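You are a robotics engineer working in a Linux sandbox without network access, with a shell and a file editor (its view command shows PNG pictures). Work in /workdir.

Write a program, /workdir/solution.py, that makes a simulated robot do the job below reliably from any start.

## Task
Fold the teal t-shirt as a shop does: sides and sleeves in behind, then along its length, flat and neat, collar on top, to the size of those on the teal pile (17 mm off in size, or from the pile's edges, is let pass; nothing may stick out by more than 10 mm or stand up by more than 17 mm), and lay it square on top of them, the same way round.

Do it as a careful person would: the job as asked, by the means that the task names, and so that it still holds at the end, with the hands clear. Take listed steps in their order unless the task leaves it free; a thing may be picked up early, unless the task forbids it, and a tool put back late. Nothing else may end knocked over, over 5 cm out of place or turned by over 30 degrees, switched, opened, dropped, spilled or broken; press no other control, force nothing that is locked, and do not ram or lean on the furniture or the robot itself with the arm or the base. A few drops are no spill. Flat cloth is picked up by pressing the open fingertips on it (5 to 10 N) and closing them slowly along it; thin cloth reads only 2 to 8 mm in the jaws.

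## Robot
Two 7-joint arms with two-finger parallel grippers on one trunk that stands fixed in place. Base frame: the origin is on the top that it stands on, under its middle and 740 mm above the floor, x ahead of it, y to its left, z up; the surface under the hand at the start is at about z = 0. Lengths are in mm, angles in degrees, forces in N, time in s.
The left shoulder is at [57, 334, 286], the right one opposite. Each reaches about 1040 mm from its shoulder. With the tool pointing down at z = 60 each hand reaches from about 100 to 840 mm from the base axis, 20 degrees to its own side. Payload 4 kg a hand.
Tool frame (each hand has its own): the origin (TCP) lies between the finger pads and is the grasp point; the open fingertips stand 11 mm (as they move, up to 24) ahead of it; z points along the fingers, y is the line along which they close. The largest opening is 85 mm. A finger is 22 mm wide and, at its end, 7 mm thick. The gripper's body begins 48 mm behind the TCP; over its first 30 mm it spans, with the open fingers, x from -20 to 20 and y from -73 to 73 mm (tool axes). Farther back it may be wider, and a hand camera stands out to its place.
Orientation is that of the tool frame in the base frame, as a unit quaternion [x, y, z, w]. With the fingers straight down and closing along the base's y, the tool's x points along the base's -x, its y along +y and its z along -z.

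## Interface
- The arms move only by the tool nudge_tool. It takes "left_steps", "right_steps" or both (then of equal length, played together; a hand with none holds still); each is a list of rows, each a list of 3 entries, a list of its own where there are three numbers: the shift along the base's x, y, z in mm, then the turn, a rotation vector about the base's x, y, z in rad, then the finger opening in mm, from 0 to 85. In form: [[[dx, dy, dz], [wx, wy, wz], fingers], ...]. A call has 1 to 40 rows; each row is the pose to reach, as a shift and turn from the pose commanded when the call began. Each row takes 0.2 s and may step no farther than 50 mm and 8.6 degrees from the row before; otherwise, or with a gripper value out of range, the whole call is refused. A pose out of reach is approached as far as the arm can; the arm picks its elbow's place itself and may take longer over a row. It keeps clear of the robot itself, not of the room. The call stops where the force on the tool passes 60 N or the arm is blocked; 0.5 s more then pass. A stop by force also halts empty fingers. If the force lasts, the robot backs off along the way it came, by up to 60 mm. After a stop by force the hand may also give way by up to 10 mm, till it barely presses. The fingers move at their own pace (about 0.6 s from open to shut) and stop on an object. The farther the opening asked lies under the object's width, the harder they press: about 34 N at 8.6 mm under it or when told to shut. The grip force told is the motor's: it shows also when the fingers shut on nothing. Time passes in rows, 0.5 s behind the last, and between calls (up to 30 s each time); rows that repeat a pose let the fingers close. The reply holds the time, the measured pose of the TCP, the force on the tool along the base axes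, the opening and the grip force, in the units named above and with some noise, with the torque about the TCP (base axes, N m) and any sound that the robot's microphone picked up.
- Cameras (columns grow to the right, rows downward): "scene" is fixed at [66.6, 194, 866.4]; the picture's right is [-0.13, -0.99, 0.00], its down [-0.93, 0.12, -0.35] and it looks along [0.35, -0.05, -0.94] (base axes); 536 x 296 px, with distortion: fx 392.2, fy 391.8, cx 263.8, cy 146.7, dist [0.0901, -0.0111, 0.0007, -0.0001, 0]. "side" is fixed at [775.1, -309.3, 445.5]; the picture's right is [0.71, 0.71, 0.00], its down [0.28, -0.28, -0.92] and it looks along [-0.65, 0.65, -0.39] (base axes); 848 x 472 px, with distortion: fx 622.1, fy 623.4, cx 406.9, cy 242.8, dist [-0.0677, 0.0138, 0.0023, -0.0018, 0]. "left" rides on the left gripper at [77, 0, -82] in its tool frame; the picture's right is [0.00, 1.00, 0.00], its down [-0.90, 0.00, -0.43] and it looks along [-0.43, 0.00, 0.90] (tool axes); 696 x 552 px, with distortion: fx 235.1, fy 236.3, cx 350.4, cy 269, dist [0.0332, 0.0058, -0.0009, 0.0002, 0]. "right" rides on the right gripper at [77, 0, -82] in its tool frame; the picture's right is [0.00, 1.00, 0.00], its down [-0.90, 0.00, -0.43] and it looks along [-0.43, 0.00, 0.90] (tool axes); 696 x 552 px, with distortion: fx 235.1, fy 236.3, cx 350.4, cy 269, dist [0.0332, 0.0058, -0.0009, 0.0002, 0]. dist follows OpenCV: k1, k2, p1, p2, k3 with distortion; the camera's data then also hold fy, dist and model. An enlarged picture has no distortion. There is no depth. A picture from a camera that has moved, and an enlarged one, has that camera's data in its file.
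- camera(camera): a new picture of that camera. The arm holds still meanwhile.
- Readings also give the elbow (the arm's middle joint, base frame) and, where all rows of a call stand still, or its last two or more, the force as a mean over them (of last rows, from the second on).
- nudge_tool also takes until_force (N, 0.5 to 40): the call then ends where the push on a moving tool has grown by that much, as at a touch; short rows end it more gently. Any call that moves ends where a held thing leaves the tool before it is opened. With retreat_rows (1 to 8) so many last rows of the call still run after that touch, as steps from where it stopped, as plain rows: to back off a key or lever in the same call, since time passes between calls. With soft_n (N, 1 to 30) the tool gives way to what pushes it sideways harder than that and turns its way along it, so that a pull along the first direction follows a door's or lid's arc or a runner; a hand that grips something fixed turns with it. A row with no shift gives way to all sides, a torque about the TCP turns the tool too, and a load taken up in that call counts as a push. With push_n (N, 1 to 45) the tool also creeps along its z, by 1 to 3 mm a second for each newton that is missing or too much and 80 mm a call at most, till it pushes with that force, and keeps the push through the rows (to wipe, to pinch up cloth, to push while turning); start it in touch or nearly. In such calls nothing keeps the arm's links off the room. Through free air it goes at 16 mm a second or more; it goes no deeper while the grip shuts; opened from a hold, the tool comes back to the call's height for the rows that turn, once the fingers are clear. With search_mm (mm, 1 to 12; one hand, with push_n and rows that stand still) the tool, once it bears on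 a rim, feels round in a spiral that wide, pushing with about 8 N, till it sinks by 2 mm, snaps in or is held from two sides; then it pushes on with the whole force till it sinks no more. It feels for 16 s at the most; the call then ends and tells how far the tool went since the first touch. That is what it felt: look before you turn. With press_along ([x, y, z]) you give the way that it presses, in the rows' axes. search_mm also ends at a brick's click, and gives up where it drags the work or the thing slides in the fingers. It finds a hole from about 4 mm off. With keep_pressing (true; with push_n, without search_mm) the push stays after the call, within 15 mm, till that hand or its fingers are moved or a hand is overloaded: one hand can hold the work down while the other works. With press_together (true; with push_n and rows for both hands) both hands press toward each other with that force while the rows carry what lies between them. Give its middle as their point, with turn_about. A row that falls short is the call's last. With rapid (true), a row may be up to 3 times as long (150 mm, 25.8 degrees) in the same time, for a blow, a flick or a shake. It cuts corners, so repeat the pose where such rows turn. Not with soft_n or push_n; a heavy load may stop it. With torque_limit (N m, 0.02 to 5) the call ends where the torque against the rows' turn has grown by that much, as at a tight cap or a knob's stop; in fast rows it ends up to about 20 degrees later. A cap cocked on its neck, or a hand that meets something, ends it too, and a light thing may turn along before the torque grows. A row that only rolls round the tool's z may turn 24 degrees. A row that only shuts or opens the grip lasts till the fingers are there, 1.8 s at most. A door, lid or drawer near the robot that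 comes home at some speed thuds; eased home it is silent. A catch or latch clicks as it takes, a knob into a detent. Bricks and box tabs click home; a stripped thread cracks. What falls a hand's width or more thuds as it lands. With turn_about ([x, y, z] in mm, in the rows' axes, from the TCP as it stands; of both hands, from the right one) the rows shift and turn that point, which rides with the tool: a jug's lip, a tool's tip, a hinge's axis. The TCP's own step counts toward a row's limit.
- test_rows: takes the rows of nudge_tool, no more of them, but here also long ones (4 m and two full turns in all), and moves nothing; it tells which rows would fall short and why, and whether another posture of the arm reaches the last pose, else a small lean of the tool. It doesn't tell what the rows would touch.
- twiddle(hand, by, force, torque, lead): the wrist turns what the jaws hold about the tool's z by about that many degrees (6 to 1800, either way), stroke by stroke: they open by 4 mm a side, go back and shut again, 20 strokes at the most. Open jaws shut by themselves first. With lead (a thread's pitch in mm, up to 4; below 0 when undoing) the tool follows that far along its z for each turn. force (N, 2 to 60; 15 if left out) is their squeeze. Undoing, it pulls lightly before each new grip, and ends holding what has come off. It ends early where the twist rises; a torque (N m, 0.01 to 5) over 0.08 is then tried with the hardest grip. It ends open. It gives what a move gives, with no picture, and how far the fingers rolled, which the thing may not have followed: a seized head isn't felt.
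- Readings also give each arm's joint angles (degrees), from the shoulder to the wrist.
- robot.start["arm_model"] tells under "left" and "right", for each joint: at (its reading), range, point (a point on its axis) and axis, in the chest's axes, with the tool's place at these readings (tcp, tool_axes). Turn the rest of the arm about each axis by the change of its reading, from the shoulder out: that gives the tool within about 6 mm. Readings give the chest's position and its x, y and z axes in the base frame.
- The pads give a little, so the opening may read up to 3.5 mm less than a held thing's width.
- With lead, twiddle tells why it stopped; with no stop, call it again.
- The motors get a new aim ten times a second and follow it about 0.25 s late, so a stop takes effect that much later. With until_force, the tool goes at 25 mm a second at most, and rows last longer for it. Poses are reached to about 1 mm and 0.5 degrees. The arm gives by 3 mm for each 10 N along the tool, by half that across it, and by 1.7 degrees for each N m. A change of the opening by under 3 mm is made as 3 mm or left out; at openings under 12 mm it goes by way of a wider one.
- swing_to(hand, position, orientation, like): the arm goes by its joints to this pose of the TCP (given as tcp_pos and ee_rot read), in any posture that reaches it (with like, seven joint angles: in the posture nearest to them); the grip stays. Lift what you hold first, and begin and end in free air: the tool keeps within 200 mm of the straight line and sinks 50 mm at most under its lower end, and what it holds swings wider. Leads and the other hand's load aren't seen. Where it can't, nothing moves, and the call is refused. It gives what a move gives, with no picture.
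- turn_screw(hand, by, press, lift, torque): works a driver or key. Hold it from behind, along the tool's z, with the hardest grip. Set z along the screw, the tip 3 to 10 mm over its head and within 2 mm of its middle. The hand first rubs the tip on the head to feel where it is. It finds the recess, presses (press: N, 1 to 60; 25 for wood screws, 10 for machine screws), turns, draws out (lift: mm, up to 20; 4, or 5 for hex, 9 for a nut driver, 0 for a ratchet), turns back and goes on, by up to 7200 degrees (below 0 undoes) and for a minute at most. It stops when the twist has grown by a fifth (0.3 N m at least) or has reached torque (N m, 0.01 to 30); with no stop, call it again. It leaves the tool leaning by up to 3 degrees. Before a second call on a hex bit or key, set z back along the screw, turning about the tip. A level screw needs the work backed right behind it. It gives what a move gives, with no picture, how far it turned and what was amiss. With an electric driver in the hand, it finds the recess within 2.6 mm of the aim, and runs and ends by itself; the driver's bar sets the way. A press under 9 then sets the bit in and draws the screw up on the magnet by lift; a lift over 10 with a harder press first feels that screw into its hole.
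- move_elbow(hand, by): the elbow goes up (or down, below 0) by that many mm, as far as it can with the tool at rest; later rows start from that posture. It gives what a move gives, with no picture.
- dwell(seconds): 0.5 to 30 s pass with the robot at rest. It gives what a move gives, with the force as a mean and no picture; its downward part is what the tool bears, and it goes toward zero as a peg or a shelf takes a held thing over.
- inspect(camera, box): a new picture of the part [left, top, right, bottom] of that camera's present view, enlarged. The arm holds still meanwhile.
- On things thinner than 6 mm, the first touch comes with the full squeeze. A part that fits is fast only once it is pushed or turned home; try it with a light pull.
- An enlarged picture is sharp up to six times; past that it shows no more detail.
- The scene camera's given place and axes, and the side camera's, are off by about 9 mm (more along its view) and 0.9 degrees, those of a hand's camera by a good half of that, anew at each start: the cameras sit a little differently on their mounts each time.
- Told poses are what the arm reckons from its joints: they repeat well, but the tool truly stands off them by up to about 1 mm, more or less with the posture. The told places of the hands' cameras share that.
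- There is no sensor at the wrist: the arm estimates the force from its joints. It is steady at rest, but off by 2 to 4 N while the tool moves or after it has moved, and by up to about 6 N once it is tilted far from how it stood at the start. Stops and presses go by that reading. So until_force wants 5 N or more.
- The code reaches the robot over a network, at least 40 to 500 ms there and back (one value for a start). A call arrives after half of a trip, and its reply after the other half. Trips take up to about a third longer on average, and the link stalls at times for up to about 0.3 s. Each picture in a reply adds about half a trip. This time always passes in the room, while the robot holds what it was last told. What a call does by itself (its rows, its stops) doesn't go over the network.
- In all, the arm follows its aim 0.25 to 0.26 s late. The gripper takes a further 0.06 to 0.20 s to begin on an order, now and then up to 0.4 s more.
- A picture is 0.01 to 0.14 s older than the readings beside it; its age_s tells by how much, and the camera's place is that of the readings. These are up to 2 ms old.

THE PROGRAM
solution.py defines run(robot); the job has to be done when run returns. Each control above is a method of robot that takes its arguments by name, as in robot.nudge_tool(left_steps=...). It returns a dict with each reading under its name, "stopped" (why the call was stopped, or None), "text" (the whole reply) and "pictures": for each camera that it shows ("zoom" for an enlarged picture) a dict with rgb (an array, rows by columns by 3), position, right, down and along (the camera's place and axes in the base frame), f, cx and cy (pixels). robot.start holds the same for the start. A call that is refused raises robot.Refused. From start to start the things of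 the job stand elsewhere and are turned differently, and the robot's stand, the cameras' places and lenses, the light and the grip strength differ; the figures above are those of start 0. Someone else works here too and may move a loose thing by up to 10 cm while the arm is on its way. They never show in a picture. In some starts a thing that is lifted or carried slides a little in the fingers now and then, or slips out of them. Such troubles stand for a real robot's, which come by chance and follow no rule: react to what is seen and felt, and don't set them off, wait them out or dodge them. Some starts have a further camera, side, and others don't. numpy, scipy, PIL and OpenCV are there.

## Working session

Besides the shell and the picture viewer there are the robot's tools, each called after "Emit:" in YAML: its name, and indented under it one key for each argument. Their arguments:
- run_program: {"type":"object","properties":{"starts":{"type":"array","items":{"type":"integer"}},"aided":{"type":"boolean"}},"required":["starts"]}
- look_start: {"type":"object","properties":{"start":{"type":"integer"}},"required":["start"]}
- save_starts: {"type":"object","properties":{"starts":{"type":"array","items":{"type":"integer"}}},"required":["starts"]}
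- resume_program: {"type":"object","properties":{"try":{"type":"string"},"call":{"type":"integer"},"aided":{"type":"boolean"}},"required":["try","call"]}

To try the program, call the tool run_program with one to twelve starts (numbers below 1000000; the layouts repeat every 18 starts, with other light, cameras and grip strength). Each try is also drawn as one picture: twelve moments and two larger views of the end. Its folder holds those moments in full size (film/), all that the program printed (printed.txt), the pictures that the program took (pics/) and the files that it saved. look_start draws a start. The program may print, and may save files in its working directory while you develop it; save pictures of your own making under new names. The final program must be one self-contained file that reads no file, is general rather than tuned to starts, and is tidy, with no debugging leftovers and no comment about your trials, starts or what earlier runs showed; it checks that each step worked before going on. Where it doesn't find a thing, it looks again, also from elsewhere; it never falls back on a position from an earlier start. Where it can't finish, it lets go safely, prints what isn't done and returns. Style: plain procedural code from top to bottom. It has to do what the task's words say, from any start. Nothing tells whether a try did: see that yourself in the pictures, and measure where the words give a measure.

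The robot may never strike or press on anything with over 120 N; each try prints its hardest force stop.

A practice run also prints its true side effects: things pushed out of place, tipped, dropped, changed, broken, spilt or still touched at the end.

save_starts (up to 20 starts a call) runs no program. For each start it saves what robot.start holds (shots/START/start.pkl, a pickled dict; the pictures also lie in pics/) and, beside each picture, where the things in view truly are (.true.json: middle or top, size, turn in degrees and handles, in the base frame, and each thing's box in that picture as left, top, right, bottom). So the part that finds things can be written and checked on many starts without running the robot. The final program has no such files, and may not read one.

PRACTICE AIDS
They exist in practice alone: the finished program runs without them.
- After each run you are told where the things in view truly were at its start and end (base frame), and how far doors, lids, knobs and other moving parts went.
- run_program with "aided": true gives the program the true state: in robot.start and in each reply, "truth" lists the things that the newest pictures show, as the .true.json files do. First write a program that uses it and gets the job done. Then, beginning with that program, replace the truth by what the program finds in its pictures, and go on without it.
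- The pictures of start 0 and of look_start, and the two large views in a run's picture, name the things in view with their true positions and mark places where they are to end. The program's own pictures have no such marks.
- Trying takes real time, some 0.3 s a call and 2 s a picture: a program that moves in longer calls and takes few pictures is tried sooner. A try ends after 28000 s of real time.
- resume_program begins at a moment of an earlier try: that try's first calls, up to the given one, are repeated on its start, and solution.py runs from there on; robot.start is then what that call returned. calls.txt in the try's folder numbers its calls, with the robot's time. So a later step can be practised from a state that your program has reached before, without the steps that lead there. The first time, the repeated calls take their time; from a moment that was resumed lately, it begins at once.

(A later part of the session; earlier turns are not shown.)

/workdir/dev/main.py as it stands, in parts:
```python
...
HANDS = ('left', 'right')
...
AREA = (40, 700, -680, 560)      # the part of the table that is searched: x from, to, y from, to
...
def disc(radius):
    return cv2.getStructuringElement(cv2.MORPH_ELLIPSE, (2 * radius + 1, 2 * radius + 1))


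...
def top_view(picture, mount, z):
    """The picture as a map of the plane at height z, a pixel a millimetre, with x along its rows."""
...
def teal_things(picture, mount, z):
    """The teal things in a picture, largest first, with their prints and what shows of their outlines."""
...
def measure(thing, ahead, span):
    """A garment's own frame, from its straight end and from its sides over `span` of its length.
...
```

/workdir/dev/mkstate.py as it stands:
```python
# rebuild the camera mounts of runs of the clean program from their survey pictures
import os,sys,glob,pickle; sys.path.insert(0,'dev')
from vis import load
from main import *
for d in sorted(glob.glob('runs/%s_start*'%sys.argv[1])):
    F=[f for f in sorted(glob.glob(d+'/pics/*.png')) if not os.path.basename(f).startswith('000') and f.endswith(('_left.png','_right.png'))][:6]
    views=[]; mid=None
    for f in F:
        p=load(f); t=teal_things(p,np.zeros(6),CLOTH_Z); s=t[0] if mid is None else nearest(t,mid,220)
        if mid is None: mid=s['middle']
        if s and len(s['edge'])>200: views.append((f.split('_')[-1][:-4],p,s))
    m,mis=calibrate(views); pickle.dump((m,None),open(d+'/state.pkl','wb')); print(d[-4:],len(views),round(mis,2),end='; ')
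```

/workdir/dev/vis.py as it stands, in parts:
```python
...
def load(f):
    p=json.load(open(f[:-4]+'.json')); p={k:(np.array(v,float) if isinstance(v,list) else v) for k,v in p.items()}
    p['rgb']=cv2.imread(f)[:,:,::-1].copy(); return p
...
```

Emit:
run_program:
  starts: [10800,10801,10802,10803,10804,10805,10806,10807,10808,10809,10810,10811]

```text
start 10800: the program ran to its end; ended at 299 s after 105 calls; force stops 0; side effects: none; picture: runs/053_start10800/film.png
truly, at the start (base frame, mm): teal t-shirt middle [371.0, 119.0, 2.0], its own corners (two of the hem, then the upper outer ends) [[597.0, -54.0, 2.0], [608.0, 278.0, 2.0], [264.0, 375.0, 3.0], [248.0, -129.0, 3.0]], the middle of its top edge [168.0, 126.0, 2.0], 100% lying open; folded teal t-shirt middle [419.0, -300.0, 31.0], turned 110.0 degrees; folded teal t-shirt middle [406.0, -298.0, 10.0], turned 107.0 degrees
truly, at the end (base frame, mm): teal t-shirt middle [428.0, -297.0, 52.0], its own corners (two of the hem, then the upper outer ends) [[334.0, -347.0, 56.0], [318.0, -309.0, 52.0], [405.0, -364.0, 56.0], [372.0, -288.0, 51.0]], the middle of its top edge [329.0, -331.0, 57.0], 28% lying open; folded teal t-shirt middle [419.0, -300.0, 31.0], turned 110.0 degrees; folded teal t-shirt middle [406.0, -298.0, 10.0], turned 107.0 degrees
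Not done as asked: the shirt lies on the pile, but its width is +19 mm off the pile's

start 10801: the program ran to its end; ended at 341 s after 111 calls; force stops 0; side effects: none; picture: runs/053_start10801/film.png
truly, at the start (base frame, mm): teal t-shirt middle [301.0, 131.0, 2.0], its own corners (two of the hem, then the upper outer ends) [[541.0, -24.0, 2.0], [524.0, 308.0, 2.0], [174.0, 377.0, 3.0], [199.0, -127.0, 3.0]], the middle of its top edge [98.0, 120.0, 2.0], 100% lying open; folded teal t-shirt middle [351.0, -311.0, 31.0], turned 80.0 degrees; folded teal t-shirt middle [343.0, -297.0, 10.0], turned 77.0 degrees
truly, at the end (base frame, mm): teal t-shirt middle [359.0, -316.0, 53.0], its own corners (two of the hem, then the upper outer ends) [[265.0, -295.0, 49.0], [261.0, -270.0, 57.0], [310.0, -377.0, 55.0], [309.0, -312.0, 51.0]], the middle of its top edge [250.0, -302.0, 57.0], 26% lying open; folded teal t-shirt middle [351.0, -311.0, 31.0], turned 80.0 degrees; folded teal t-shirt middle [343.0, -297.0, 10.0], turned 77.0 degrees
The shirt is folded and lies square on the pile.

start 10802: the program ran to its end; ended at 350 s after 111 calls; force stops 0; side effects: none; picture: runs/053_start10802/film.png
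truly, at the start (base frame, mm): teal t-shirt middle [339.0, 79.0, 2.0], its own corners (two of the hem, then the upper outer ends) [[542.0, -121.0, 2.0], [593.0, 208.0, 2.0], [265.0, 346.0, 3.0], [187.0, -153.0, 3.0]], the middle of its top edge [139.0, 110.0, 2.0], 100% lying open; folded teal t-shirt middle [335.0, -401.0, 31.0], turned 86.0 degrees; folded teal t-shirt middle [326.0, -388.0, 10.0], turned 83.0 degrees
truly, at the end (base frame, mm): teal t-shirt middle [344.0, -403.0, 53.0], its own corners (two of the hem, then the upper outer ends) [[249.0, -412.0, 49.0], [246.0, -384.0, 51.0], [288.0, -452.0, 60.0], [300.0, -370.0, 51.0]], the middle of its top edge [238.0, -393.0, 51.0], 27% lying open; folded teal t-shirt middle [335.0, -401.0, 31.0], turned 86.0 degrees; folded teal t-shirt middle [326.0, -388.0, 10.0], turned 83.0 degrees
The shirt is folded and lies square on the pile.

start 10803: the program ran to its end; ended at 351 s after 105 calls; force stops 0; side effects: none; picture: runs/053_start10803/film.png
truly, at the start (base frame, mm): teal t-shirt middle [387.0, 34.0, 2.0], its own corners (two of the hem, then the upper outer ends) [[614.0, -139.0, 2.0], [623.0, 194.0, 2.0], [279.0, 289.0, 3.0], [266.0, -215.0, 3.0]], the middle of its top edge [184.0, 39.0, 2.0], 100% lying open; folded teal t-shirt middle [342.0, -345.0, 31.0], turned 117.0 degrees; folded teal t-shirt middle [330.0, -340.0, 10.0], turned 115.0 degrees
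truly, at the end (base frame, mm): teal t-shirt middle [350.0, -341.0, 53.0], its own corners (two of the hem, then the upper outer ends) [[273.0, -397.0, 50.0], [255.0, -377.0, 49.0], [332.0, -412.0, 60.0], [297.0, -353.0, 52.0]], the middle of its top edge [253.0, -387.0, 48.0], 26% lying open; folded teal t-shirt middle [342.0, -345.0, 31.0], turned 117.0 degrees; folded teal t-shirt middle [330.0, -340.0, 10.0], turned 115.0 degrees
The shirt is folded and lies square on the pile.

start 10804: the program ran to its end; ended at 313 s after 111 calls; force stops 0; side effects: none; picture: runs/053_start10804/film.png
truly, at the start (base frame, mm): teal t-shirt middle [322.0, 59.0, 2.0], its own corners (two of the hem, then the upper outer ends) [[537.0, -128.0, 2.0], [568.0, 203.0, 2.0], [232.0, 321.0, 3.0], [184.0, -181.0, 3.0]], the middle of its top edge [120.0, 79.0, 2.0], 100% lying open; folded teal t-shirt middle [312.0, -357.0, 31.0], turned 65.0 degrees; folded teal t-shirt middle [308.0, -351.0, 10.0], turned 62.0 degrees
truly, at the end (base frame, mm): teal t-shirt middle [321.0, -362.0, 52.0], its own corners (two of the hem, then the upper outer ends) [[242.0, -335.0, 50.0], [240.0, -303.0, 52.0], [251.0, -384.0, 57.0], [286.0, -319.0, 55.0]], the middle of its top edge [224.0, -320.0, 49.0], 28% lying open; folded teal t-shirt middle [312.0, -357.0, 31.0], turned 65.0 degrees; folded teal t-shirt middle [308.0, -351.0, 10.0], turned 62.0 degrees
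The shirt is folded and lies square on the pile.

start 10805: the program ran to its end; ended at 299 s after 111 calls; force stops 0; side effects: none; picture: runs/053_start10805/film.png
truly, at the start (base frame, mm): teal t-shirt middle [324.0, 143.0, 2.0], its own corners (two of the hem, then the upper outer ends) [[560.0, -17.0, 2.0], [550.0, 316.0, 2.0], [202.0, 391.0, 3.0], [219.0, -113.0, 2.0]], the middle of its top edge [121.0, 136.0, 2.0], 100% lying open; folded teal t-shirt middle [417.0, -292.0, 31.0], turned 85.0 degrees; folded teal t-shirt middle [408.0, -279.0, 10.0], turned 82.0 degrees
truly, at the end (base frame, mm): teal t-shirt middle [427.0, -295.0, 53.0], its own corners (two of the hem, then the upper outer ends) [[337.0, -302.0, 48.0], [328.0, -274.0, 54.0], [373.0, -345.0, 63.0], [389.0, -284.0, 49.0]], the middle of its top edge [319.0, -283.0, 54.0], 27% lying open; folded teal t-shirt middle [417.0, -292.0, 31.0], turned 85.0 degrees; folded teal t-shirt middle [408.0, -279.0, 10.0], turned 82.0 degrees
The shirt is folded and lies square on the pile.

start 10806: the program ran to its end; ended at 326 s after 114 calls; force stops 0; side effects: none; picture: runs/053_start10806/film.png
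truly, at the start (base frame, mm): teal t-shirt middle [320.0, 54.0, 2.0], its own corners (two of the hem, then the upper outer ends) [[568.0, -87.0, 2.0], [533.0, 244.0, 2.0], [179.0, 293.0, 3.0], [235.0, -208.0, 2.0]], the middle of its top edge [118.0, 33.0, 2.0], 100% lying open; folded teal t-shirt middle [312.0, -365.0, 31.0], turned 117.0 degrees; folded teal t-shirt middle [300.0, -360.0, 10.0], turned 114.0 degrees
truly, at the end (base frame, mm): teal t-shirt middle [320.0, -359.0, 53.0], its own corners (two of the hem, then the upper outer ends) [[231.0, -393.0, 56.0], [237.0, -383.0, 52.0], [305.0, -439.0, 56.0], [277.0, -354.0, 61.0]], the middle of its top edge [224.0, -408.0, 50.0], 26% lying open; folded teal t-shirt middle [312.0, -365.0, 31.0], turned 117.0 degrees; folded teal t-shirt middle [300.0, -360.0, 10.0], turned 114.0 degrees
The shirt is folded and lies square on the pile.

start 10807: the program ran to its end; ended at 320 s after 105 calls; force stops 0; side effects: none; picture: runs/053_start10807/film.png
truly, at the start (base frame, mm): teal t-shirt middle [352.0, 103.0, 2.0], its own corners (two of the hem, then the upper outer ends) [[584.0, -63.0, 2.0], [583.0, 270.0, 2.0], [236.0, 354.0, 3.0], [238.0, -150.0, 3.0]], the middle of its top edge [149.0, 102.0, 2.0], 100% lying open; folded teal t-shirt middle [321.0, -362.0, 31.0], turned 61.0 degrees; folded teal t-shirt middle [318.0, -355.0, 10.0], turned 58.0 degrees
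truly, at the end (base frame, mm): teal t-shirt middle [328.0, -366.0, 53.0], its own corners (two of the hem, then the upper outer ends) [[252.0, -314.0, 51.0], [247.0, -306.0, 55.0], [257.0, -389.0, 58.0], [285.0, -338.0, 50.0]], the middle of its top edge [238.0, -308.0, 57.0], 27% lying open; folded teal t-shirt middle [321.0, -362.0, 31.0], turned 61.0 degrees; folded teal t-shirt middle [318.0, -355.0, 10.0], turned 58.0 degrees
The shirt is folded and lies square on the pile.

start 10808: the program ran to its end; ended at 353 s after 111 calls; force stops 0; side effects: none; picture: runs/053_start10808/film.png
truly, at the start (base frame, mm): teal t-shirt middle [342.0, 27.0, 2.0], its own corners (two of the hem, then the upper outer ends) [[579.0, -131.0, 2.0], [567.0, 201.0, 2.0], [218.0, 275.0, 3.0], [234.0, -226.0, 4.0]], the middle of its top edge [139.0, 19.0, 2.0], 100% lying open; folded teal t-shirt middle [312.0, -354.0, 31.0], turned 76.0 degrees; folded teal t-shirt middle [304.0, -342.0, 10.0], turned 74.0 degrees
truly, at the end (base frame, mm): teal t-shirt middle [317.0, -358.0, 54.0], its own corners (two of the hem, then the upper outer ends) [[220.0, -362.0, 49.0], [228.0, -326.0, 53.0], [243.0, -387.0, 63.0], [265.0, -353.0, 47.0]], the middle of its top edge [214.0, -328.0, 51.0], 27% lying open; folded teal t-shirt middle [312.0, -354.0, 31.0], turned 76.0 degrees; folded teal t-shirt middle [304.0, -342.0, 10.0], turned 74.0 degrees
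The shirt is folded and lies square on the pile.

start 10809: the program ran to its end; ended at 329 s after 111 calls; force stops 0; side effects: none; picture: runs/053_start10809/film.png
truly, at the start (base frame, mm): teal t-shirt middle [299.0, 94.0, 2.0], its own corners (two of the hem, then the upper outer ends) [[538.0, -62.0, 2.0], [522.0, 271.0, 2.0], [173.0, 340.0, 3.0], [196.0, -164.0, 3.0]], the middle of its top edge [96.0, 84.0, 2.0], 100% lying open; folded teal t-shirt middle [338.0, -391.0, 31.0], turned 95.0 degrees
truly, at the end (base frame, mm): teal t-shirt middle [347.0, -392.0, 52.0], its own corners (two of the hem, then the upper outer ends) [[256.0, -403.0, 48.0], [248.0, -393.0, 53.0], [295.0, -453.0, 57.0], [292.0, -357.0, 51.0]], the middle of its top edge [240.0, -402.0, 53.0], 27% lying open; folded teal t-shirt middle [338.0, -391.0, 31.0], turned 95.0 degrees; folded teal t-shirt middle [325.0, -388.0, 10.0], turned 93.0 degrees
The shirt is folded and lies square on the pile.

start 10810: the program ran to its end; ended at 96 s after 50 calls; force stops 0; side effects: none; picture: runs/053_start10810/film.png
truly, at the start (base frame, mm): teal t-shirt middle [301.0, 80.0, 2.0], its own corners (two of the hem, then the upper outer ends) [[515.0, -108.0, 2.0], [547.0, 223.0, 2.0], [211.0, 342.0, 3.0], [163.0, -161.0, 3.0]], the middle of its top edge [99.0, 99.0, 2.0], 100% lying open; folded teal t-shirt middle [317.0, -397.0, 31.0], turned 102.0 degrees; folded teal t-shirt middle [303.0, -398.0, 10.0], turned 99.0 degrees
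truly, at the end (base frame, mm): teal t-shirt middle [371.0, 79.0, 2.0], its own corners (two of the hem, then the upper outer ends) [[586.0, -107.0, 2.0], [617.0, 223.0, 2.0], [280.0, 341.0, 2.0], [233.0, -161.0, 3.0]], the middle of its top edge [169.0, 98.0, 2.0], 100% lying open; folded teal t-shirt middle [317.0, -397.0, 31.0], turned 102.0 degrees; folded teal t-shirt middle [303.0, -398.0, 10.0], turned 99.0 degrees
Not done: the shirt is not folded onto the pile, because the right side and sleeve could not be folded in

start 10811: the program ran to its end; ended at 302 s after 105 calls; force stops 0; side effects: none; picture: runs/053_start10811/film.png
truly, at the start (base frame, mm): teal t-shirt middle [370.0, 96.0, 2.0], its own corners (two of the hem, then the upper outer ends) [[611.0, -57.0, 2.0], [592.0, 276.0, 2.0], [241.0, 342.0, 3.0], [270.0, -162.0, 3.0]], the middle of its top edge [167.0, 85.0, 2.0], 100% lying open; folded teal t-shirt middle [342.0, -350.0, 31.0], turned 94.0 degrees; folded teal t-shirt middle [328.0, -345.0, 10.0], turned 91.0 degrees
truly, at the end (base frame, mm): teal t-shirt middle [350.0, -349.0, 53.0], its own corners (two of the hem, then the upper outer ends) [[241.0, -370.0, 49.0], [238.0, -324.0, 53.0], [304.0, -412.0, 62.0], [314.0, -294.0, 51.0]], the middle of its top edge [246.0, -364.0, 60.0], 26% lying open; folded teal t-shirt middle [342.0, -350.0, 31.0], turned 94.0 degrees; folded teal t-shirt middle [328.0, -345.0, 10.0], turned 91.0 degrees
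The shirt is folded and lies square on the pile.
```

```bash
cd /workdir; python3 dev/mkstate.py 053; python3 dev/extent.py 053; python3 dev/final_view.py /tmp/f.png 053; cat runs/053_start10810/calls.txt | cut -c1-200; ls runs/053_start10810/pics
```

```text
0800 6 0.0; 0801 6 0.0; 0802 6 0.0; 0803 6 0.0; 0804 6 0.0; 0805 6 0.0; 0806 6 0.0; 0807 6 0.0; 0808 6 0.0; 0809 6 0.01; 0810 6 0.04; 0811 6 0.0;  10800   118  -120  -103   103  -104   238   206   180   190   200    -1     2
 10801   115  -124  -111    86   -97   239   182   169   177   181    -3    -5
 10802   114  -117  -102    99  -100   231   199   173   186   194    -0     2
 10803   114  -119  -100    93   -91   234   184   174   182   184     1     1
 10804   116  -113   -96    97  -105   230   202   178   191   201    -2    -4
 10805   114  -123  -106    95   -96   236   191   181   186   191    -1    -0
 10806   116  -116  -101    95   -91   232   185   165   175   185     4     2
 10807   118  -116  -105    98   -96   234   194   169   181   194     1     1
 10808   114  -126  -108   101   -95   240   196   170   185   195     2     3
 10809   116  -117  -104    97  -100   233   196   169   183   194     2    -1
1 8.1 s swing_to
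2 18.3 s swing_to
3 19.1 s nudge_tool
4 19.2 s camera
5 23.2 s nudge_tool
6 23.3 s camera
7 23.8 s camera
8 27.2 s nudge_tool
9 27.2 s camera
10 27.9 s camera
11 30.5 s nudge_tool
12 30.6 s camera
13 34.0 s nudge_tool
14 34.1 s camera
15 36.3 s nudge_tool
16 36.4 s camera
17 38.9 s nudge_tool
18 38.9 s camera
19 42.9 s nudge_tool
20 44.1 s nudge_tool
21 46.4 s nudge_tool
22 48.6 s nudge_tool
23 51.5 s nudge_tool
24 51.6 s camera
25 56.6 s nudge_tool
26 56.6 s camera
27 57.2 s camera
28 59.1 s nudge_tool
29 62.0 s nudge_tool
30 62.0 s camera
31 66.3 s nudge_tool
32 66.4 s camera
33 67.2 s camera
34 69.7 s nudge_tool
35 73.0 s nudge_tool
36 73.1 s camera
37 77.7 s nudge_tool
38 77.8 s camera
39 78.4 s camera
40 80.9 s nudge_tool
41 84.2 s nudge_tool
42 84.3 s camera
43 88.3 s nudge_tool
44 88.4 s camera
45 89.0 s camera
46 90.7 s nudge_tool
47 93.4 s nudge_tool
48 93.5 s camera
49 95.3 s nudge_tool
50 96.1 s nudge_tool
000_left.json
000_left.png
000_right.json
000_right.png
000_scene.json
000_scene.png
000_side.json
000_side.png
006_left.json
006_left.png
008_left.json
008_left.png
009_right.json
009_right.png
012_left.json
012_left.png
013_right.json
013_right.png
016_right.json
016_right.png
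018_right.json
018_right.png
021_right.json
021_right.png
023_left.json
023_left.png
031_left.json
031_left.png
034_left.json
034_left.png
035_right.json
035_right.png
039_left.json
039_left.png
041_left.json
041_left.png
042_right.json
042_right.png
047_left.json
047_left.png
049_left.json
049_left.png
050_right.json
050_right.png
055_left.json
055_left.png
057_left.json
057_left.png
058_right.json
058_right.png
062_left.json
062_left.pngTraceback (most recent call last):
  File "/workdir/dev/extent.py", line 14, in <module>
    o={z:nearest(teal_things(p,m,z),c,150)['outline']-c for z in (44,54)}
         ~~~~~~~~~~~~~~~~~~~~~~~~~~~~~~~~~^^^^^^^^^^^
TypeError: 'NoneType' object is not subscriptable
/workdir/dev/final_view.py:15: RuntimeWarning: divide by zero encountered in scalar divide
  im=np.clip(im*(110/np.median(im[150:230,100:140,1])),0,255).astype(np.uint8).copy()
/workdir/dev/final_view.py:15: RuntimeWarning: invalid value encountered in multiply
  im=np.clip(im*(110/np.median(im[150:230,100:140,1])),0,255).astype(np.uint8).copy()
/workdir/dev/final_view.py:15: RuntimeWarning: invalid value encountered in cast
  im=np.clip(im*(110/np.median(im[150:230,100:140,1])),0,255).astype(np.uint8).copy()
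```

View /workdir/runs/053_start10810/film.png

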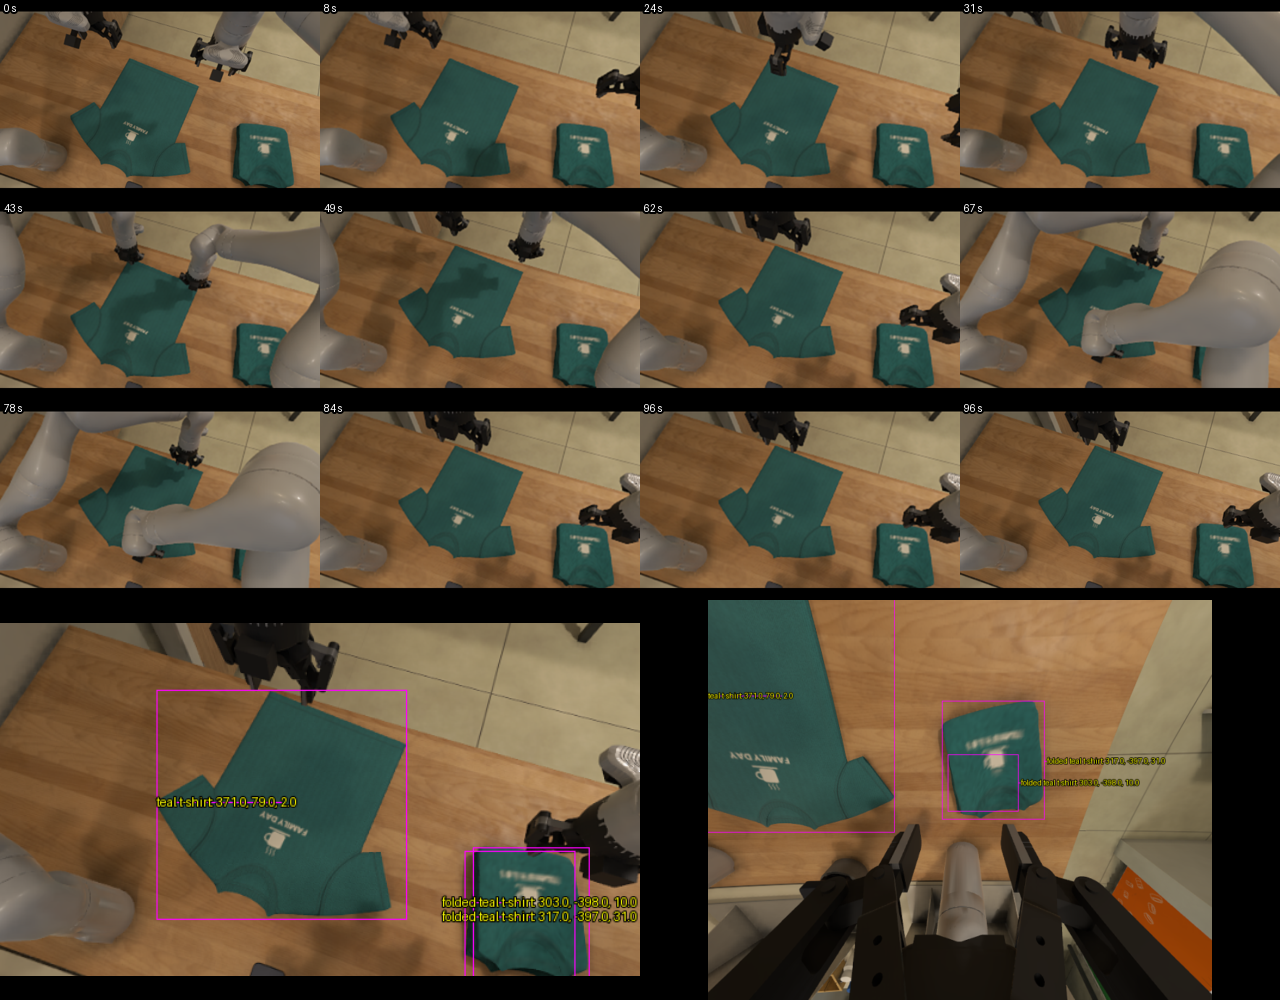

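```bash
cd /workdir && cat dev/mkstate.py; cat dev/vis.py | head -40; python3 - <<'E'
from PIL import Image
d='runs/053_start10810/pics/'
ims=[Image.open(d+n+'.png').convert('RGB') for n in ('031_left','034_left','035_right','023_left')]
W=Image.new('RGB',(696*2,552*2))
for i,m in enumerate(ims): W.paste(m,(696*(i%2),552*(i//2)))
W.save('/tmp/a.png')
E
```

```text
# rebuild the camera mounts of runs of the clean program from their survey pictures
import os,sys,glob,pickle; sys.path.insert(0,'dev')
from vis import load
from main import *
for d in sorted(glob.glob('runs/%s_start*'%sys.argv[1])):
    F=[f for f in sorted(glob.glob(d+'/pics/*.png')) if not os.path.basename(f).startswith('000') and f.endswith(('_left.png','_right.png'))][:6]
    views=[]; mid=None
    for f in F:
        p=load(f); t=teal_things(p,np.zeros(6),CLOTH_Z); s=t[0] if mid is None else nearest(t,mid,220)
        if mid is None: mid=s['middle']
        if s and len(s['edge'])>200: views.append((f.split('_')[-1][:-4],p,s))
    m,mis=calibrate(views); pickle.dump((m,None),open(d+'/state.pkl','wb')); print(d[-4:],len(views),round(mis,2),end='; ')
import numpy as np, cv2, json, pickle
def load(f):
    p=json.load(open(f[:-4]+'.json')); p={k:(np.array(v,float) if isinstance(v,list) else v) for k,v in p.items()}
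    p['rgb']=cv2.imread(f)[:,:,::-1].copy(); return p
def project(p,P):
    d=P-p['position']; z=d@p['along']; x=d@p['right']/z; y=d@p['down']/z
    k=p.get('dist',np.zeros(5)); r2=x*x+y*y; s=1+k[0]*r2+k[1]*r2**2+k[4]*r2**3
    xd=x*s+2*k[2]*x*y+k[3]*(r2+2*x*x); yd=y*s+k[2]*(r2+2*y*y)+2*k[3]*x*y
    uv=np.stack([p['f']*xd+p['cx'],p.get('fy',p['f'])*yd+p['cy']],-1); uv[(z<1)|(r2>6)]=-1000
    return uv
def ortho(p,z=2,x0=50,x1=700,y0=-600,y1=500,res=1.,grid=True):
    xs=np.arange(x1,x0,-res); ys=np.arange(y1,y0,-res)
    X,Y=np.meshgrid(xs,ys,indexing='ij')
    uv=project(p,np.stack([X,Y,np.full_like(X,z)],-1)).astype(np.float32)
    im=cv2.remap(p['rgb'],uv[...,0],uv[...,1],cv2.INTER_CUBIC)[:,:,::-1].copy()
    if grid:
        for x in range(int(np.ceil(x0/50))*50,int(x1),50):
            for y in range(int(np.ceil(y0/50))*50,int(y1),50):
                cv2.drawMarker(im,(int((y1-y)/res),int((x1-x)/res)),(0,255,255),cv2.MARKER_CROSS,5,1)
            cv2.putText(im,str(x),(0,int((x1-x)/res)),0,0.35,(255,255,255),1)
        for y in range(int(np.ceil(y0/50))*50,int(y1),50): cv2.putText(im,str(y),(int((y1-y)/res)-10,10),0,0.35,(255,255,255),1)
    return im
```

View /tmp/a.png

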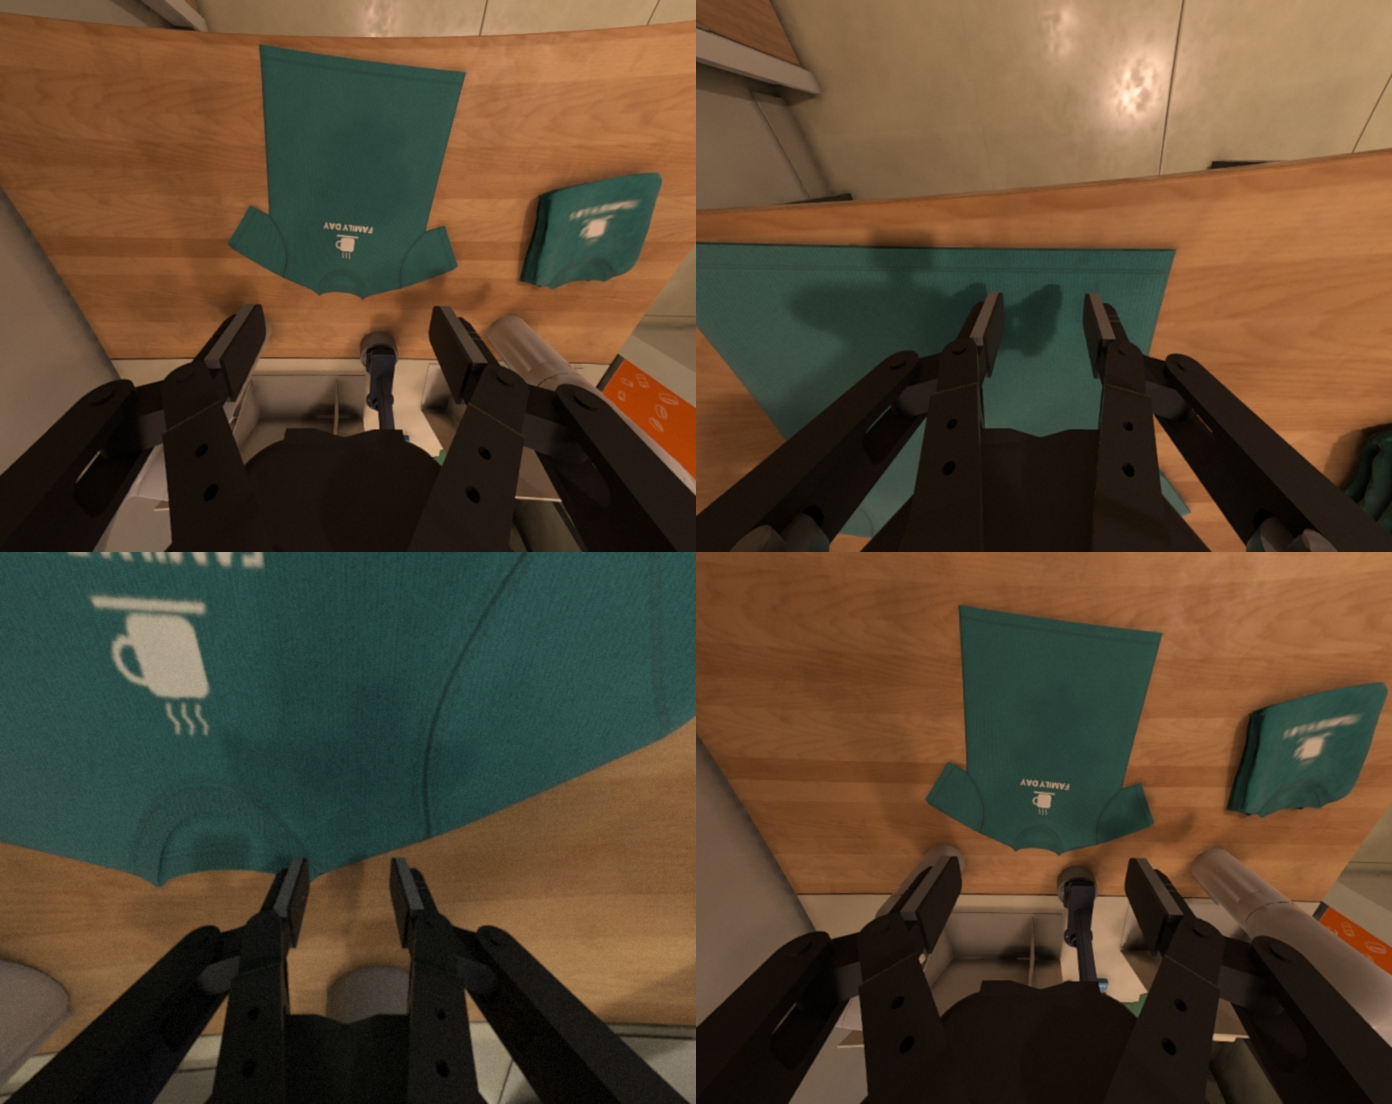

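```bash
cd /workdir && cat > /tmp/st.py <<'E'
import sys,pickle; sys.path.insert(0,'dev')
from vis import load
from main import *
import main
d='runs/053_start10810/'
m=pickle.load(open(d+'state.pkl','rb'))[0]; print(m)
th=teal_things(load(d+'pics/031_left.png'),m['left'],3.)[0]
sh=measure(th,th['middle']-th['print'],0.5)
out=[]
for n,h in (('034_left','left'),('035_right','right')):
    p=load(d+'pics/'+n+'.png')
    tv=top_view(p,m[h],3.)
    im=np.clip(tv*1.5,0,255).astype(np.uint8)[:,:,::-1].copy()
    tip=np.array(p['position'])
    for t in teal_things(p,m[h],3.):
        g=cKDTree(sh['outline']).query(t['edge'])[0]
        print(n,t['area'],len(g),np.mean(g>10))
        for e,gg in zip(t['edge'],g): cv2.circle(im,(int(e[1]-AREA[2]),int(e[0]-AREA[0])),1,(0,0,255) if gg>10 else (0,255,0),-1)
    out.append(im[::-1,::-1][:,250:900])
cv2.imwrite('/tmp/a.png',np.hstack(out))
p=load(d+'pics/034_left.png'); print(p['rgb'][480,250],p['rgb'][480,100],p['rgb'][350,250],p['rgb'][350,600],p['rgb'][330,320])
E
python3 /tmp/st.py
```

```text
{'left': array([ 2.1636574 ,  0.57332495, -8.11654934, -0.81801805,  0.01616137,
       -0.53483393]), 'right': array([ 0.59171525, -0.92066217, -2.66263512, -0.06300082, -0.1546332 ,
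       -0.10520055])}
034_left 14189.5 293 0.7747440273037542
034_left 10304.5 224 0.42857142857142855
035_right 48332.5 370 0.0
[26 18 10] [25 16  9] [27 19 11] [172 109  63] [32 49 41]
```

View /tmp/a.png

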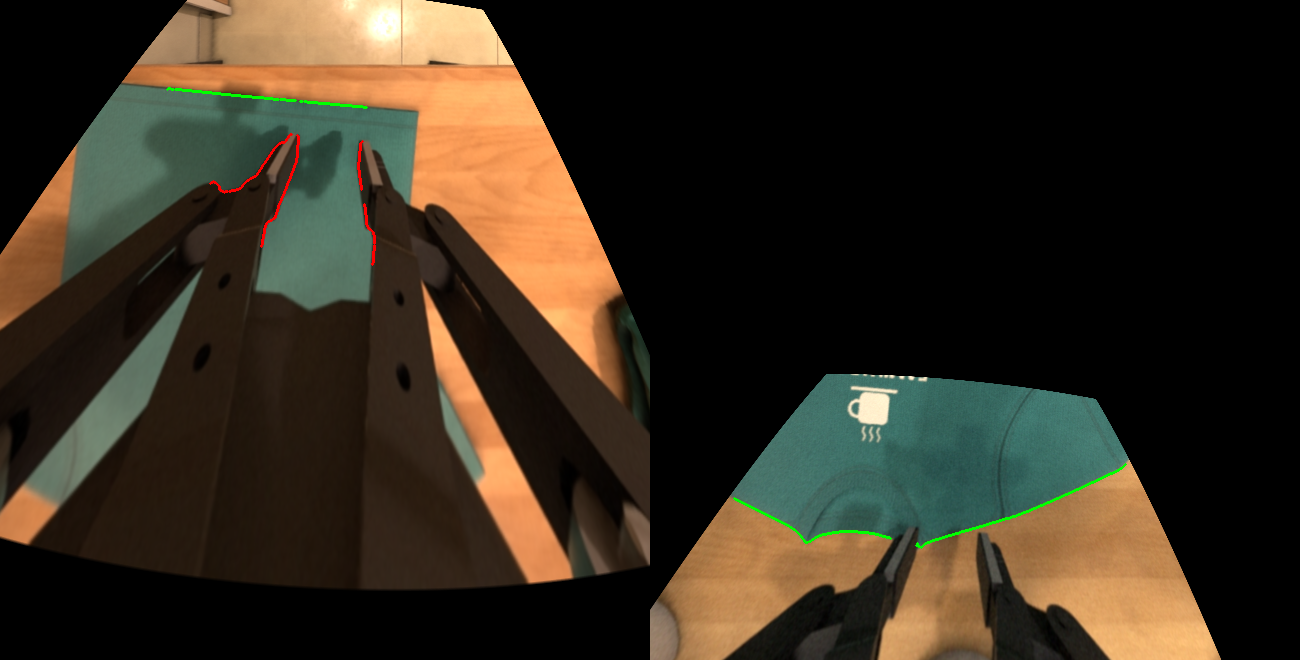

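```bash
cd /workdir && cat > dev/cast.py <<'E'
import sys,glob,pickle,os; sys.path.insert(0,'dev')
from vis import load
from main import *
from multiprocessing import Pool
def tint(c): return ((c[1]+c[2])/2-c[0])/(c.sum()+30)
def one(d):
    R=[]
    F=[f for f in sorted(glob.glob(d+'/pics/*.png')) if not os.path.basename(f).startswith('000') and f.endswith(('_left.png','_right.png'))]
    for h in HANDS:
        fs=[f for f in F if f.endswith(h+'.png')]
        if len(fs)<3: continue
        f=fs[0] if h=='left' else fs[2]
        p=load(f); rgb=p['rgb'].astype(float)
        body=rgb[470:540,310:390].reshape(-1,3).mean(0)
        tv=top_view(p,np.zeros(6),3.)
        th=teal_things(p,np.zeros(6),3.)[0]
        mask=np.zeros(tv.shape[:2],np.uint8); cv2.fillPoly(mask,[np.rint(th['outline'][:,1::-1]-[AREA[2],AREA[0]]).astype(np.int32)],1)
        inner=cv2.erode(mask,disc(10))>0; ring=(cv2.dilate(mask,disc(40))>0)&(cv2.dilate(mask,disc(10))==0)
        cl=np.median(tv[inner],0); tb=np.median(tv[ring],0)
        pr=tv[inner]; pr=pr[pr[:,1]>np.percentile(pr[:,1],99.5)].mean(0)
        R.append((d,h,body,cl,tb,pr))
    return R
if __name__=='__main__':
    D=[d for d in sorted(glob.glob('runs/0*_start*')) if int(d[5:8])>=21]
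    seen={}
    for d in D: seen.setdefault(d.split('start')[1],d)
    R=sum(Pool(8).map(one,list(seen.values())),[])
    pickle.dump(R,open('/tmp/cast.pkl','wb'))
    R.sort(key=lambda r:tint(r[3]))
    for r in R[:14]+R[len(R)//2-3:len(R)//2+3]+R[-10:]:
        print(r[0][-10:],r[1][0],*[np.round(c).astype(int) for c in r[2:]],*['%.3f'%tint(c) for c in r[2:]])
    print(len(R))
E
nproc; time python3 dev/cast.py
```

```text
2
start10810 l [22 14  8] [42 66 56] [138  85  48] [184 151 121] -0.143 0.101 -0.238 -0.100
_start7219 l [62 48 36] [46 77 66] [140  91  52] [184 160 131] -0.113 0.117 -0.218 -0.077
_start2926 l [42 33 23] [48 80 70] [153 101  59] [204 177 145] -0.110 0.119 -0.213 -0.077
_start5427 l [50 39 28] [49 82 71] [153 101  58] [212 186 151] -0.112 0.120 -0.213 -0.074
_start5414 l [49 40 27] [52 90 75] [166 115  65] [216 194 154] -0.106 0.124 -0.201 -0.071
_start7206 r [42 35 26] [49 86 72] [152 105  58] [203 183 144] -0.082 0.125 -0.207 -0.070
_start5416 l [26 20 14] [48 82 72] [153 107  62] [201 180 148] -0.096 0.126 -0.194 -0.066
_start3240 l [42 34 24] [50 87 74] [153 107  61] [201 180 145] -0.101 0.126 -0.198 -0.068
_start5413 l [35 28 19] [53 92 77] [168 117  66] [219 197 157] -0.106 0.127 -0.200 -0.069
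_start5412 l [48 38 28] [50 86 75] [161 110  65] [208 186 153] -0.101 0.127 -0.199 -0.068
_start5400 l [19 15  9] [45 79 68] [139  97  57] [186 167 136] -0.093 0.127 -0.192 -0.067
_start2884 l [38 31 22] [ 61 104  91] [187 131  77] [244 220 180] -0.097 0.127 -0.196 -0.066
_start7223 r [39 33 24] [49 86 73] [152 105  59] [198 181 144] -0.086 0.128 -0.202 -0.065
_start2905 r [25 20 12] [44 78 64] [140  98  53] [185 169 133] -0.101 0.128 -0.200 -0.066
_start3240 r [70 61 50] [50 92 84] [155 113  68] [202 191 162] -0.066 0.147 -0.176 -0.044
_start3269 l [60 52 40] [51 94 85] [160 117  71] [213 201 169] -0.077 0.147 -0.175 -0.045
_start2880 l [23 20 15] [41 77 71] [130  94  57] [169 159 137] -0.069 0.148 -0.175 -0.042
_start5417 l [23 20 14] [49 91 82] [158 117  71] [207 196 166] -0.069 0.148 -0.171 -0.043
_start5411 r [24 21 14] [49 91 81] [151 112  67] [204 196 164] -0.073 0.148 -0.170 -0.041
_start3246 r [81 72 62] [46 84 77] [142 102  63] [192 181 156] -0.058 0.148 -0.176 -0.043
_start2881 r [22 20 15] [44 88 84] [137 106  67] [185 189 169] -0.048 0.171 -0.148 -0.011
_start7236 r [30 28 25] [ 54 105 102] [160 127  83] [221 222 200] -0.028 0.172 -0.138 -0.016
_start5424 l [17 15 12] [38 77 75] [130  99  66] [175 173 157] -0.044 0.172 -0.146 -0.018
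_start7208 l [23 22 17] [ 60 117 114] [188 150 100] [245 247 223] -0.033 0.174 -0.134 -0.014
start10811 r [23 23 18] [44 91 85] [138 111  70] [188 194 170] -0.029 0.174 -0.137 -0.010
_start7222 l [18 17 13] [39 80 76] [131 104  67] [172 176 156] -0.031 0.176 -0.137 -0.010
_start5409 r [16 15 11] [33 70 68] [108  84  54] [155 159 145] -0.037 0.178 -0.141 -0.007
_start7213 r [65 64 58] [46 93 91] [143 114  75] [192 197 180] -0.019 0.179 -0.133 -0.007
_start5415 r [31 31 28] [36 77 75] [119  97  65] [164 169 154] -0.009 0.180 -0.122 -0.004
_start2522 l [22 23 19] [46 98 97] [152 127  85] [199 212 194] -0.005 0.189 -0.116 0.007
312
real	2m15.739s
user	4m13.143s
sys	0m9.588s
```

```bash
cd /workdir && python3 - <<'E'
import pickle,numpy as np,glob,cv2
R=pickle.load(open('/tmp/cast.pkl','rb'))
def tint(c): return ((c[...,1]+c[...,2])/2-c[...,0])/(c.sum(-1)+30)
B,C,T,P=[np.array([r[i] for r in R]) for i in (2,3,4,5)]
print('mean',B.mean(0),C.mean(0),T.mean(0))
for off in (0,10,20,30,45):
  for e in (0,0.5,0.75,1):
    g=((B+off).mean(1,keepdims=True)/(B+off))**e
    print(off,e,*['%s %.3f sd %.4f [%.3f %.3f]'%(n,tint(X*g).mean(),tint(X*g).std(),tint(X*g).min(),tint(X*g).max()) for n,X in (('body',B),('cloth',C),('table',T))])
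for d in ('runs/053_start10810','runs/053_start10805'):
  for h in ('left','right'):
    print(d,h,[tuple(np.round(cv2.imread(f)[470:540,310:390,::-1].reshape(-1,3).mean(0)).astype(int).tolist()) for f in sorted(glob.glob(d+'/pics/*_%s.png'%h))])
E
```

```text
mean [34.0312128  29.5996875  22.54899783] [46.443775 85.90826  77.91356 ] [146.7329   106.863365  64.73078 ]
0 0 body -0.070 sd 0.0183 [-0.143 -0.005] cloth 0.147 sd 0.0122 [0.101 0.189] table -0.175 sd 0.0162 [-0.238 -0.116]
0 0.5 body -0.035 sd 0.0091 [-0.071 -0.003] cloth 0.180 sd 0.0074 [0.156 0.198] table -0.130 sd 0.0101 [-0.161 -0.106]
0 0.75 body -0.017 sd 0.0045 [-0.035 -0.001] cloth 0.196 sd 0.0090 [0.168 0.220] table -0.107 sd 0.0130 [-0.145 -0.072]
0 1 body 0.000 sd 0.0000 [-0.000 0.000] cloth 0.212 sd 0.0122 [0.179 0.249] table -0.083 sd 0.0184 [-0.130 -0.021]
10 0 body -0.070 sd 0.0183 [-0.143 -0.005] cloth 0.147 sd 0.0122 [0.101 0.189] table -0.175 sd 0.0162 [-0.238 -0.116]
10 0.5 body -0.045 sd 0.0126 [-0.099 -0.004] cloth 0.170 sd 0.0071 [0.148 0.191] table -0.144 sd 0.0096 [-0.173 -0.115]
10 0.75 body -0.033 sd 0.0102 [-0.078 -0.003] cloth 0.182 sd 0.0056 [0.164 0.195] table -0.128 sd 0.0077 [-0.151 -0.108]
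10 1 body -0.021 sd 0.0086 [-0.057 -0.002] cloth 0.193 sd 0.0054 [0.174 0.204] table -0.112 sd 0.0079 [-0.138 -0.092]
20 0 body -0.070 sd 0.0183 [-0.143 -0.005] cloth 0.147 sd 0.0122 [0.101 0.189] table -0.175 sd 0.0162 [-0.238 -0.116]
20 0.5 body -0.051 sd 0.0142 [-0.111 -0.004] cloth 0.165 sd 0.0081 [0.135 0.191] table -0.151 sd 0.0109 [-0.191 -0.115]
20 0.75 body -0.041 sd 0.0127 [-0.096 -0.004] cloth 0.174 sd 0.0065 [0.151 0.191] table -0.138 sd 0.0088 [-0.168 -0.114]
20 1 body -0.031 sd 0.0118 [-0.081 -0.003] cloth 0.183 sd 0.0055 [0.167 0.198] table -0.126 sd 0.0077 [-0.147 -0.102]
30 0 body -0.070 sd 0.0183 [-0.143 -0.005] cloth 0.147 sd 0.0122 [0.101 0.189] table -0.175 sd 0.0162 [-0.238 -0.116]
30 0.5 body -0.054 sd 0.0151 [-0.118 -0.004] cloth 0.162 sd 0.0088 [0.127 0.190] table -0.155 sd 0.0118 [-0.201 -0.115]
30 0.75 body -0.046 sd 0.0140 [-0.106 -0.004] cloth 0.169 sd 0.0075 [0.140 0.191] table -0.145 sd 0.0101 [-0.183 -0.115]
30 1 body -0.038 sd 0.0133 [-0.094 -0.003] cloth 0.176 sd 0.0065 [0.153 0.194] table -0.135 sd 0.0089 [-0.165 -0.109]
45 0 body -0.070 sd 0.0183 [-0.143 -0.005] cloth 0.147 sd 0.0122 [0.101 0.189] table -0.175 sd 0.0162 [-0.238 -0.116]
45 0.5 body -0.057 sd 0.0159 [-0.124 -0.005] cloth 0.159 sd 0.0095 [0.121 0.190] table -0.159 sd 0.0128 [-0.210 -0.115]
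45 0.75 body -0.051 sd 0.0151 [-0.115 -0.004] cloth 0.165 sd 0.0085 [0.131 0.191] table -0.151 sd 0.0114 [-0.197 -0.115]
45 1 body -0.044 sd 0.0146 [-0.106 -0.004] cloth 0.170 sd 0.0076 [0.140 0.191] table -0.143 sd 0.0104 [-0.183 -0.115]
runs/053_start10810 left [(19, 15, 13), (22, 14, 8), (26, 18, 12), (33, 24, 17), (22, 14, 8), (24, 16, 10), (24, 16, 9), (21, 14, 8), (24, 16, 9), (21, 14, 8), (22, 15, 8), (21, 14, 8), (22, 15, 8), (23, 16, 9)]
runs/053_start10810 right [(21, 20, 19), (24, 21, 16), (24, 20, 15), (25, 21, 15), (26, 22, 16), (22, 18, 12), (13, 13, 10), (13, 13, 10), (15, 15, 12), (15, 15, 12)]
runs/053_start10805 left [(17, 16, 13), (23, 20, 13), (31, 27, 20), (27, 24, 18), (23, 20, 13), (24, 20, 14), (21, 18, 10), (23, 20, 13), (22, 19, 12), (19, 16, 9), (24, 20, 13), (22, 18, 12), (30, 27, 22), (22, 20, 16)]
runs/053_start10805 right [(23, 20, 16), (32, 26, 17), (38, 30, 20), (31, 26, 19), (34, 28, 19), (37, 31, 21), (21, 19, 13), (24, 21, 14), (31, 25, 17), (36, 30, 21), (34, 24, 13), (30, 24, 15)]
```

```bash
cd /workdir && mv runs/053_start10810 runs/053x_start10810 && python3 dev/extent.py 053 | tail -4; python3 dev/final_view.py /tmp/f.png 053; python3 dev/stripw.py 053; mv runs/053x_start10810 runs/053_start10810
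```

```text
 10811   114  -127  -109    96   -95   240   192   166   176   190    -1    -0
        fold  tips  neck  left right     L     W    wF    wM    wS    cF    cS
   053   115  -120  -104    96   -97   235   194   172   183   192     0     0
    sd   1.6   4.3   4.0   4.2   4.3   3.6   7.1   5.3   5.1   6.0   1.9   2.5
10800    91    97    81    97    90   175   174   176   177   187   206   200     2
10801    89    88    87    88    88   163   165   167   170   177   182   181    -5
10802    85    94    80    95    85   174   171   170   172   180   199   194     2
10803    89    90    86    91    91   169   171   171   174   182   184   184     1
10804    88    96    86    96    91   169   171   176   177   187   202   201    -4
10805    87    95    85    96    86   170   171   175   174   183   191   191    -0
10806    86    81    84    84    86   148   155   162   160   170   185   185     2
10807    89    90    84    92    86   164   165   167   171   178   194   194     1
10808    90    86    93    88    92   170   171   170   172   180   196   195     3
10809    88    91    86    92    88   165   165   168   172   180   196   194    -1
10811    90    86    85    88    87   163   162   165   164   174   192   190    -0
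        r1    r2    l2    r3    l3    wH  w110    wF  w290    wS     W    fS    cS
mean    88    90    85    92    88   166   167   170   171   180   193   192     0
  sd   1.6   4.8   3.2   3.9   2.3   7.0   5.4   4.4   4.9   4.9   7.2   6.1   2.4
corW  0.20  0.65 -0.27  0.67  0.22  0.62  0.57  0.61  0.58  0.65  1.00  0.97  0.20
```

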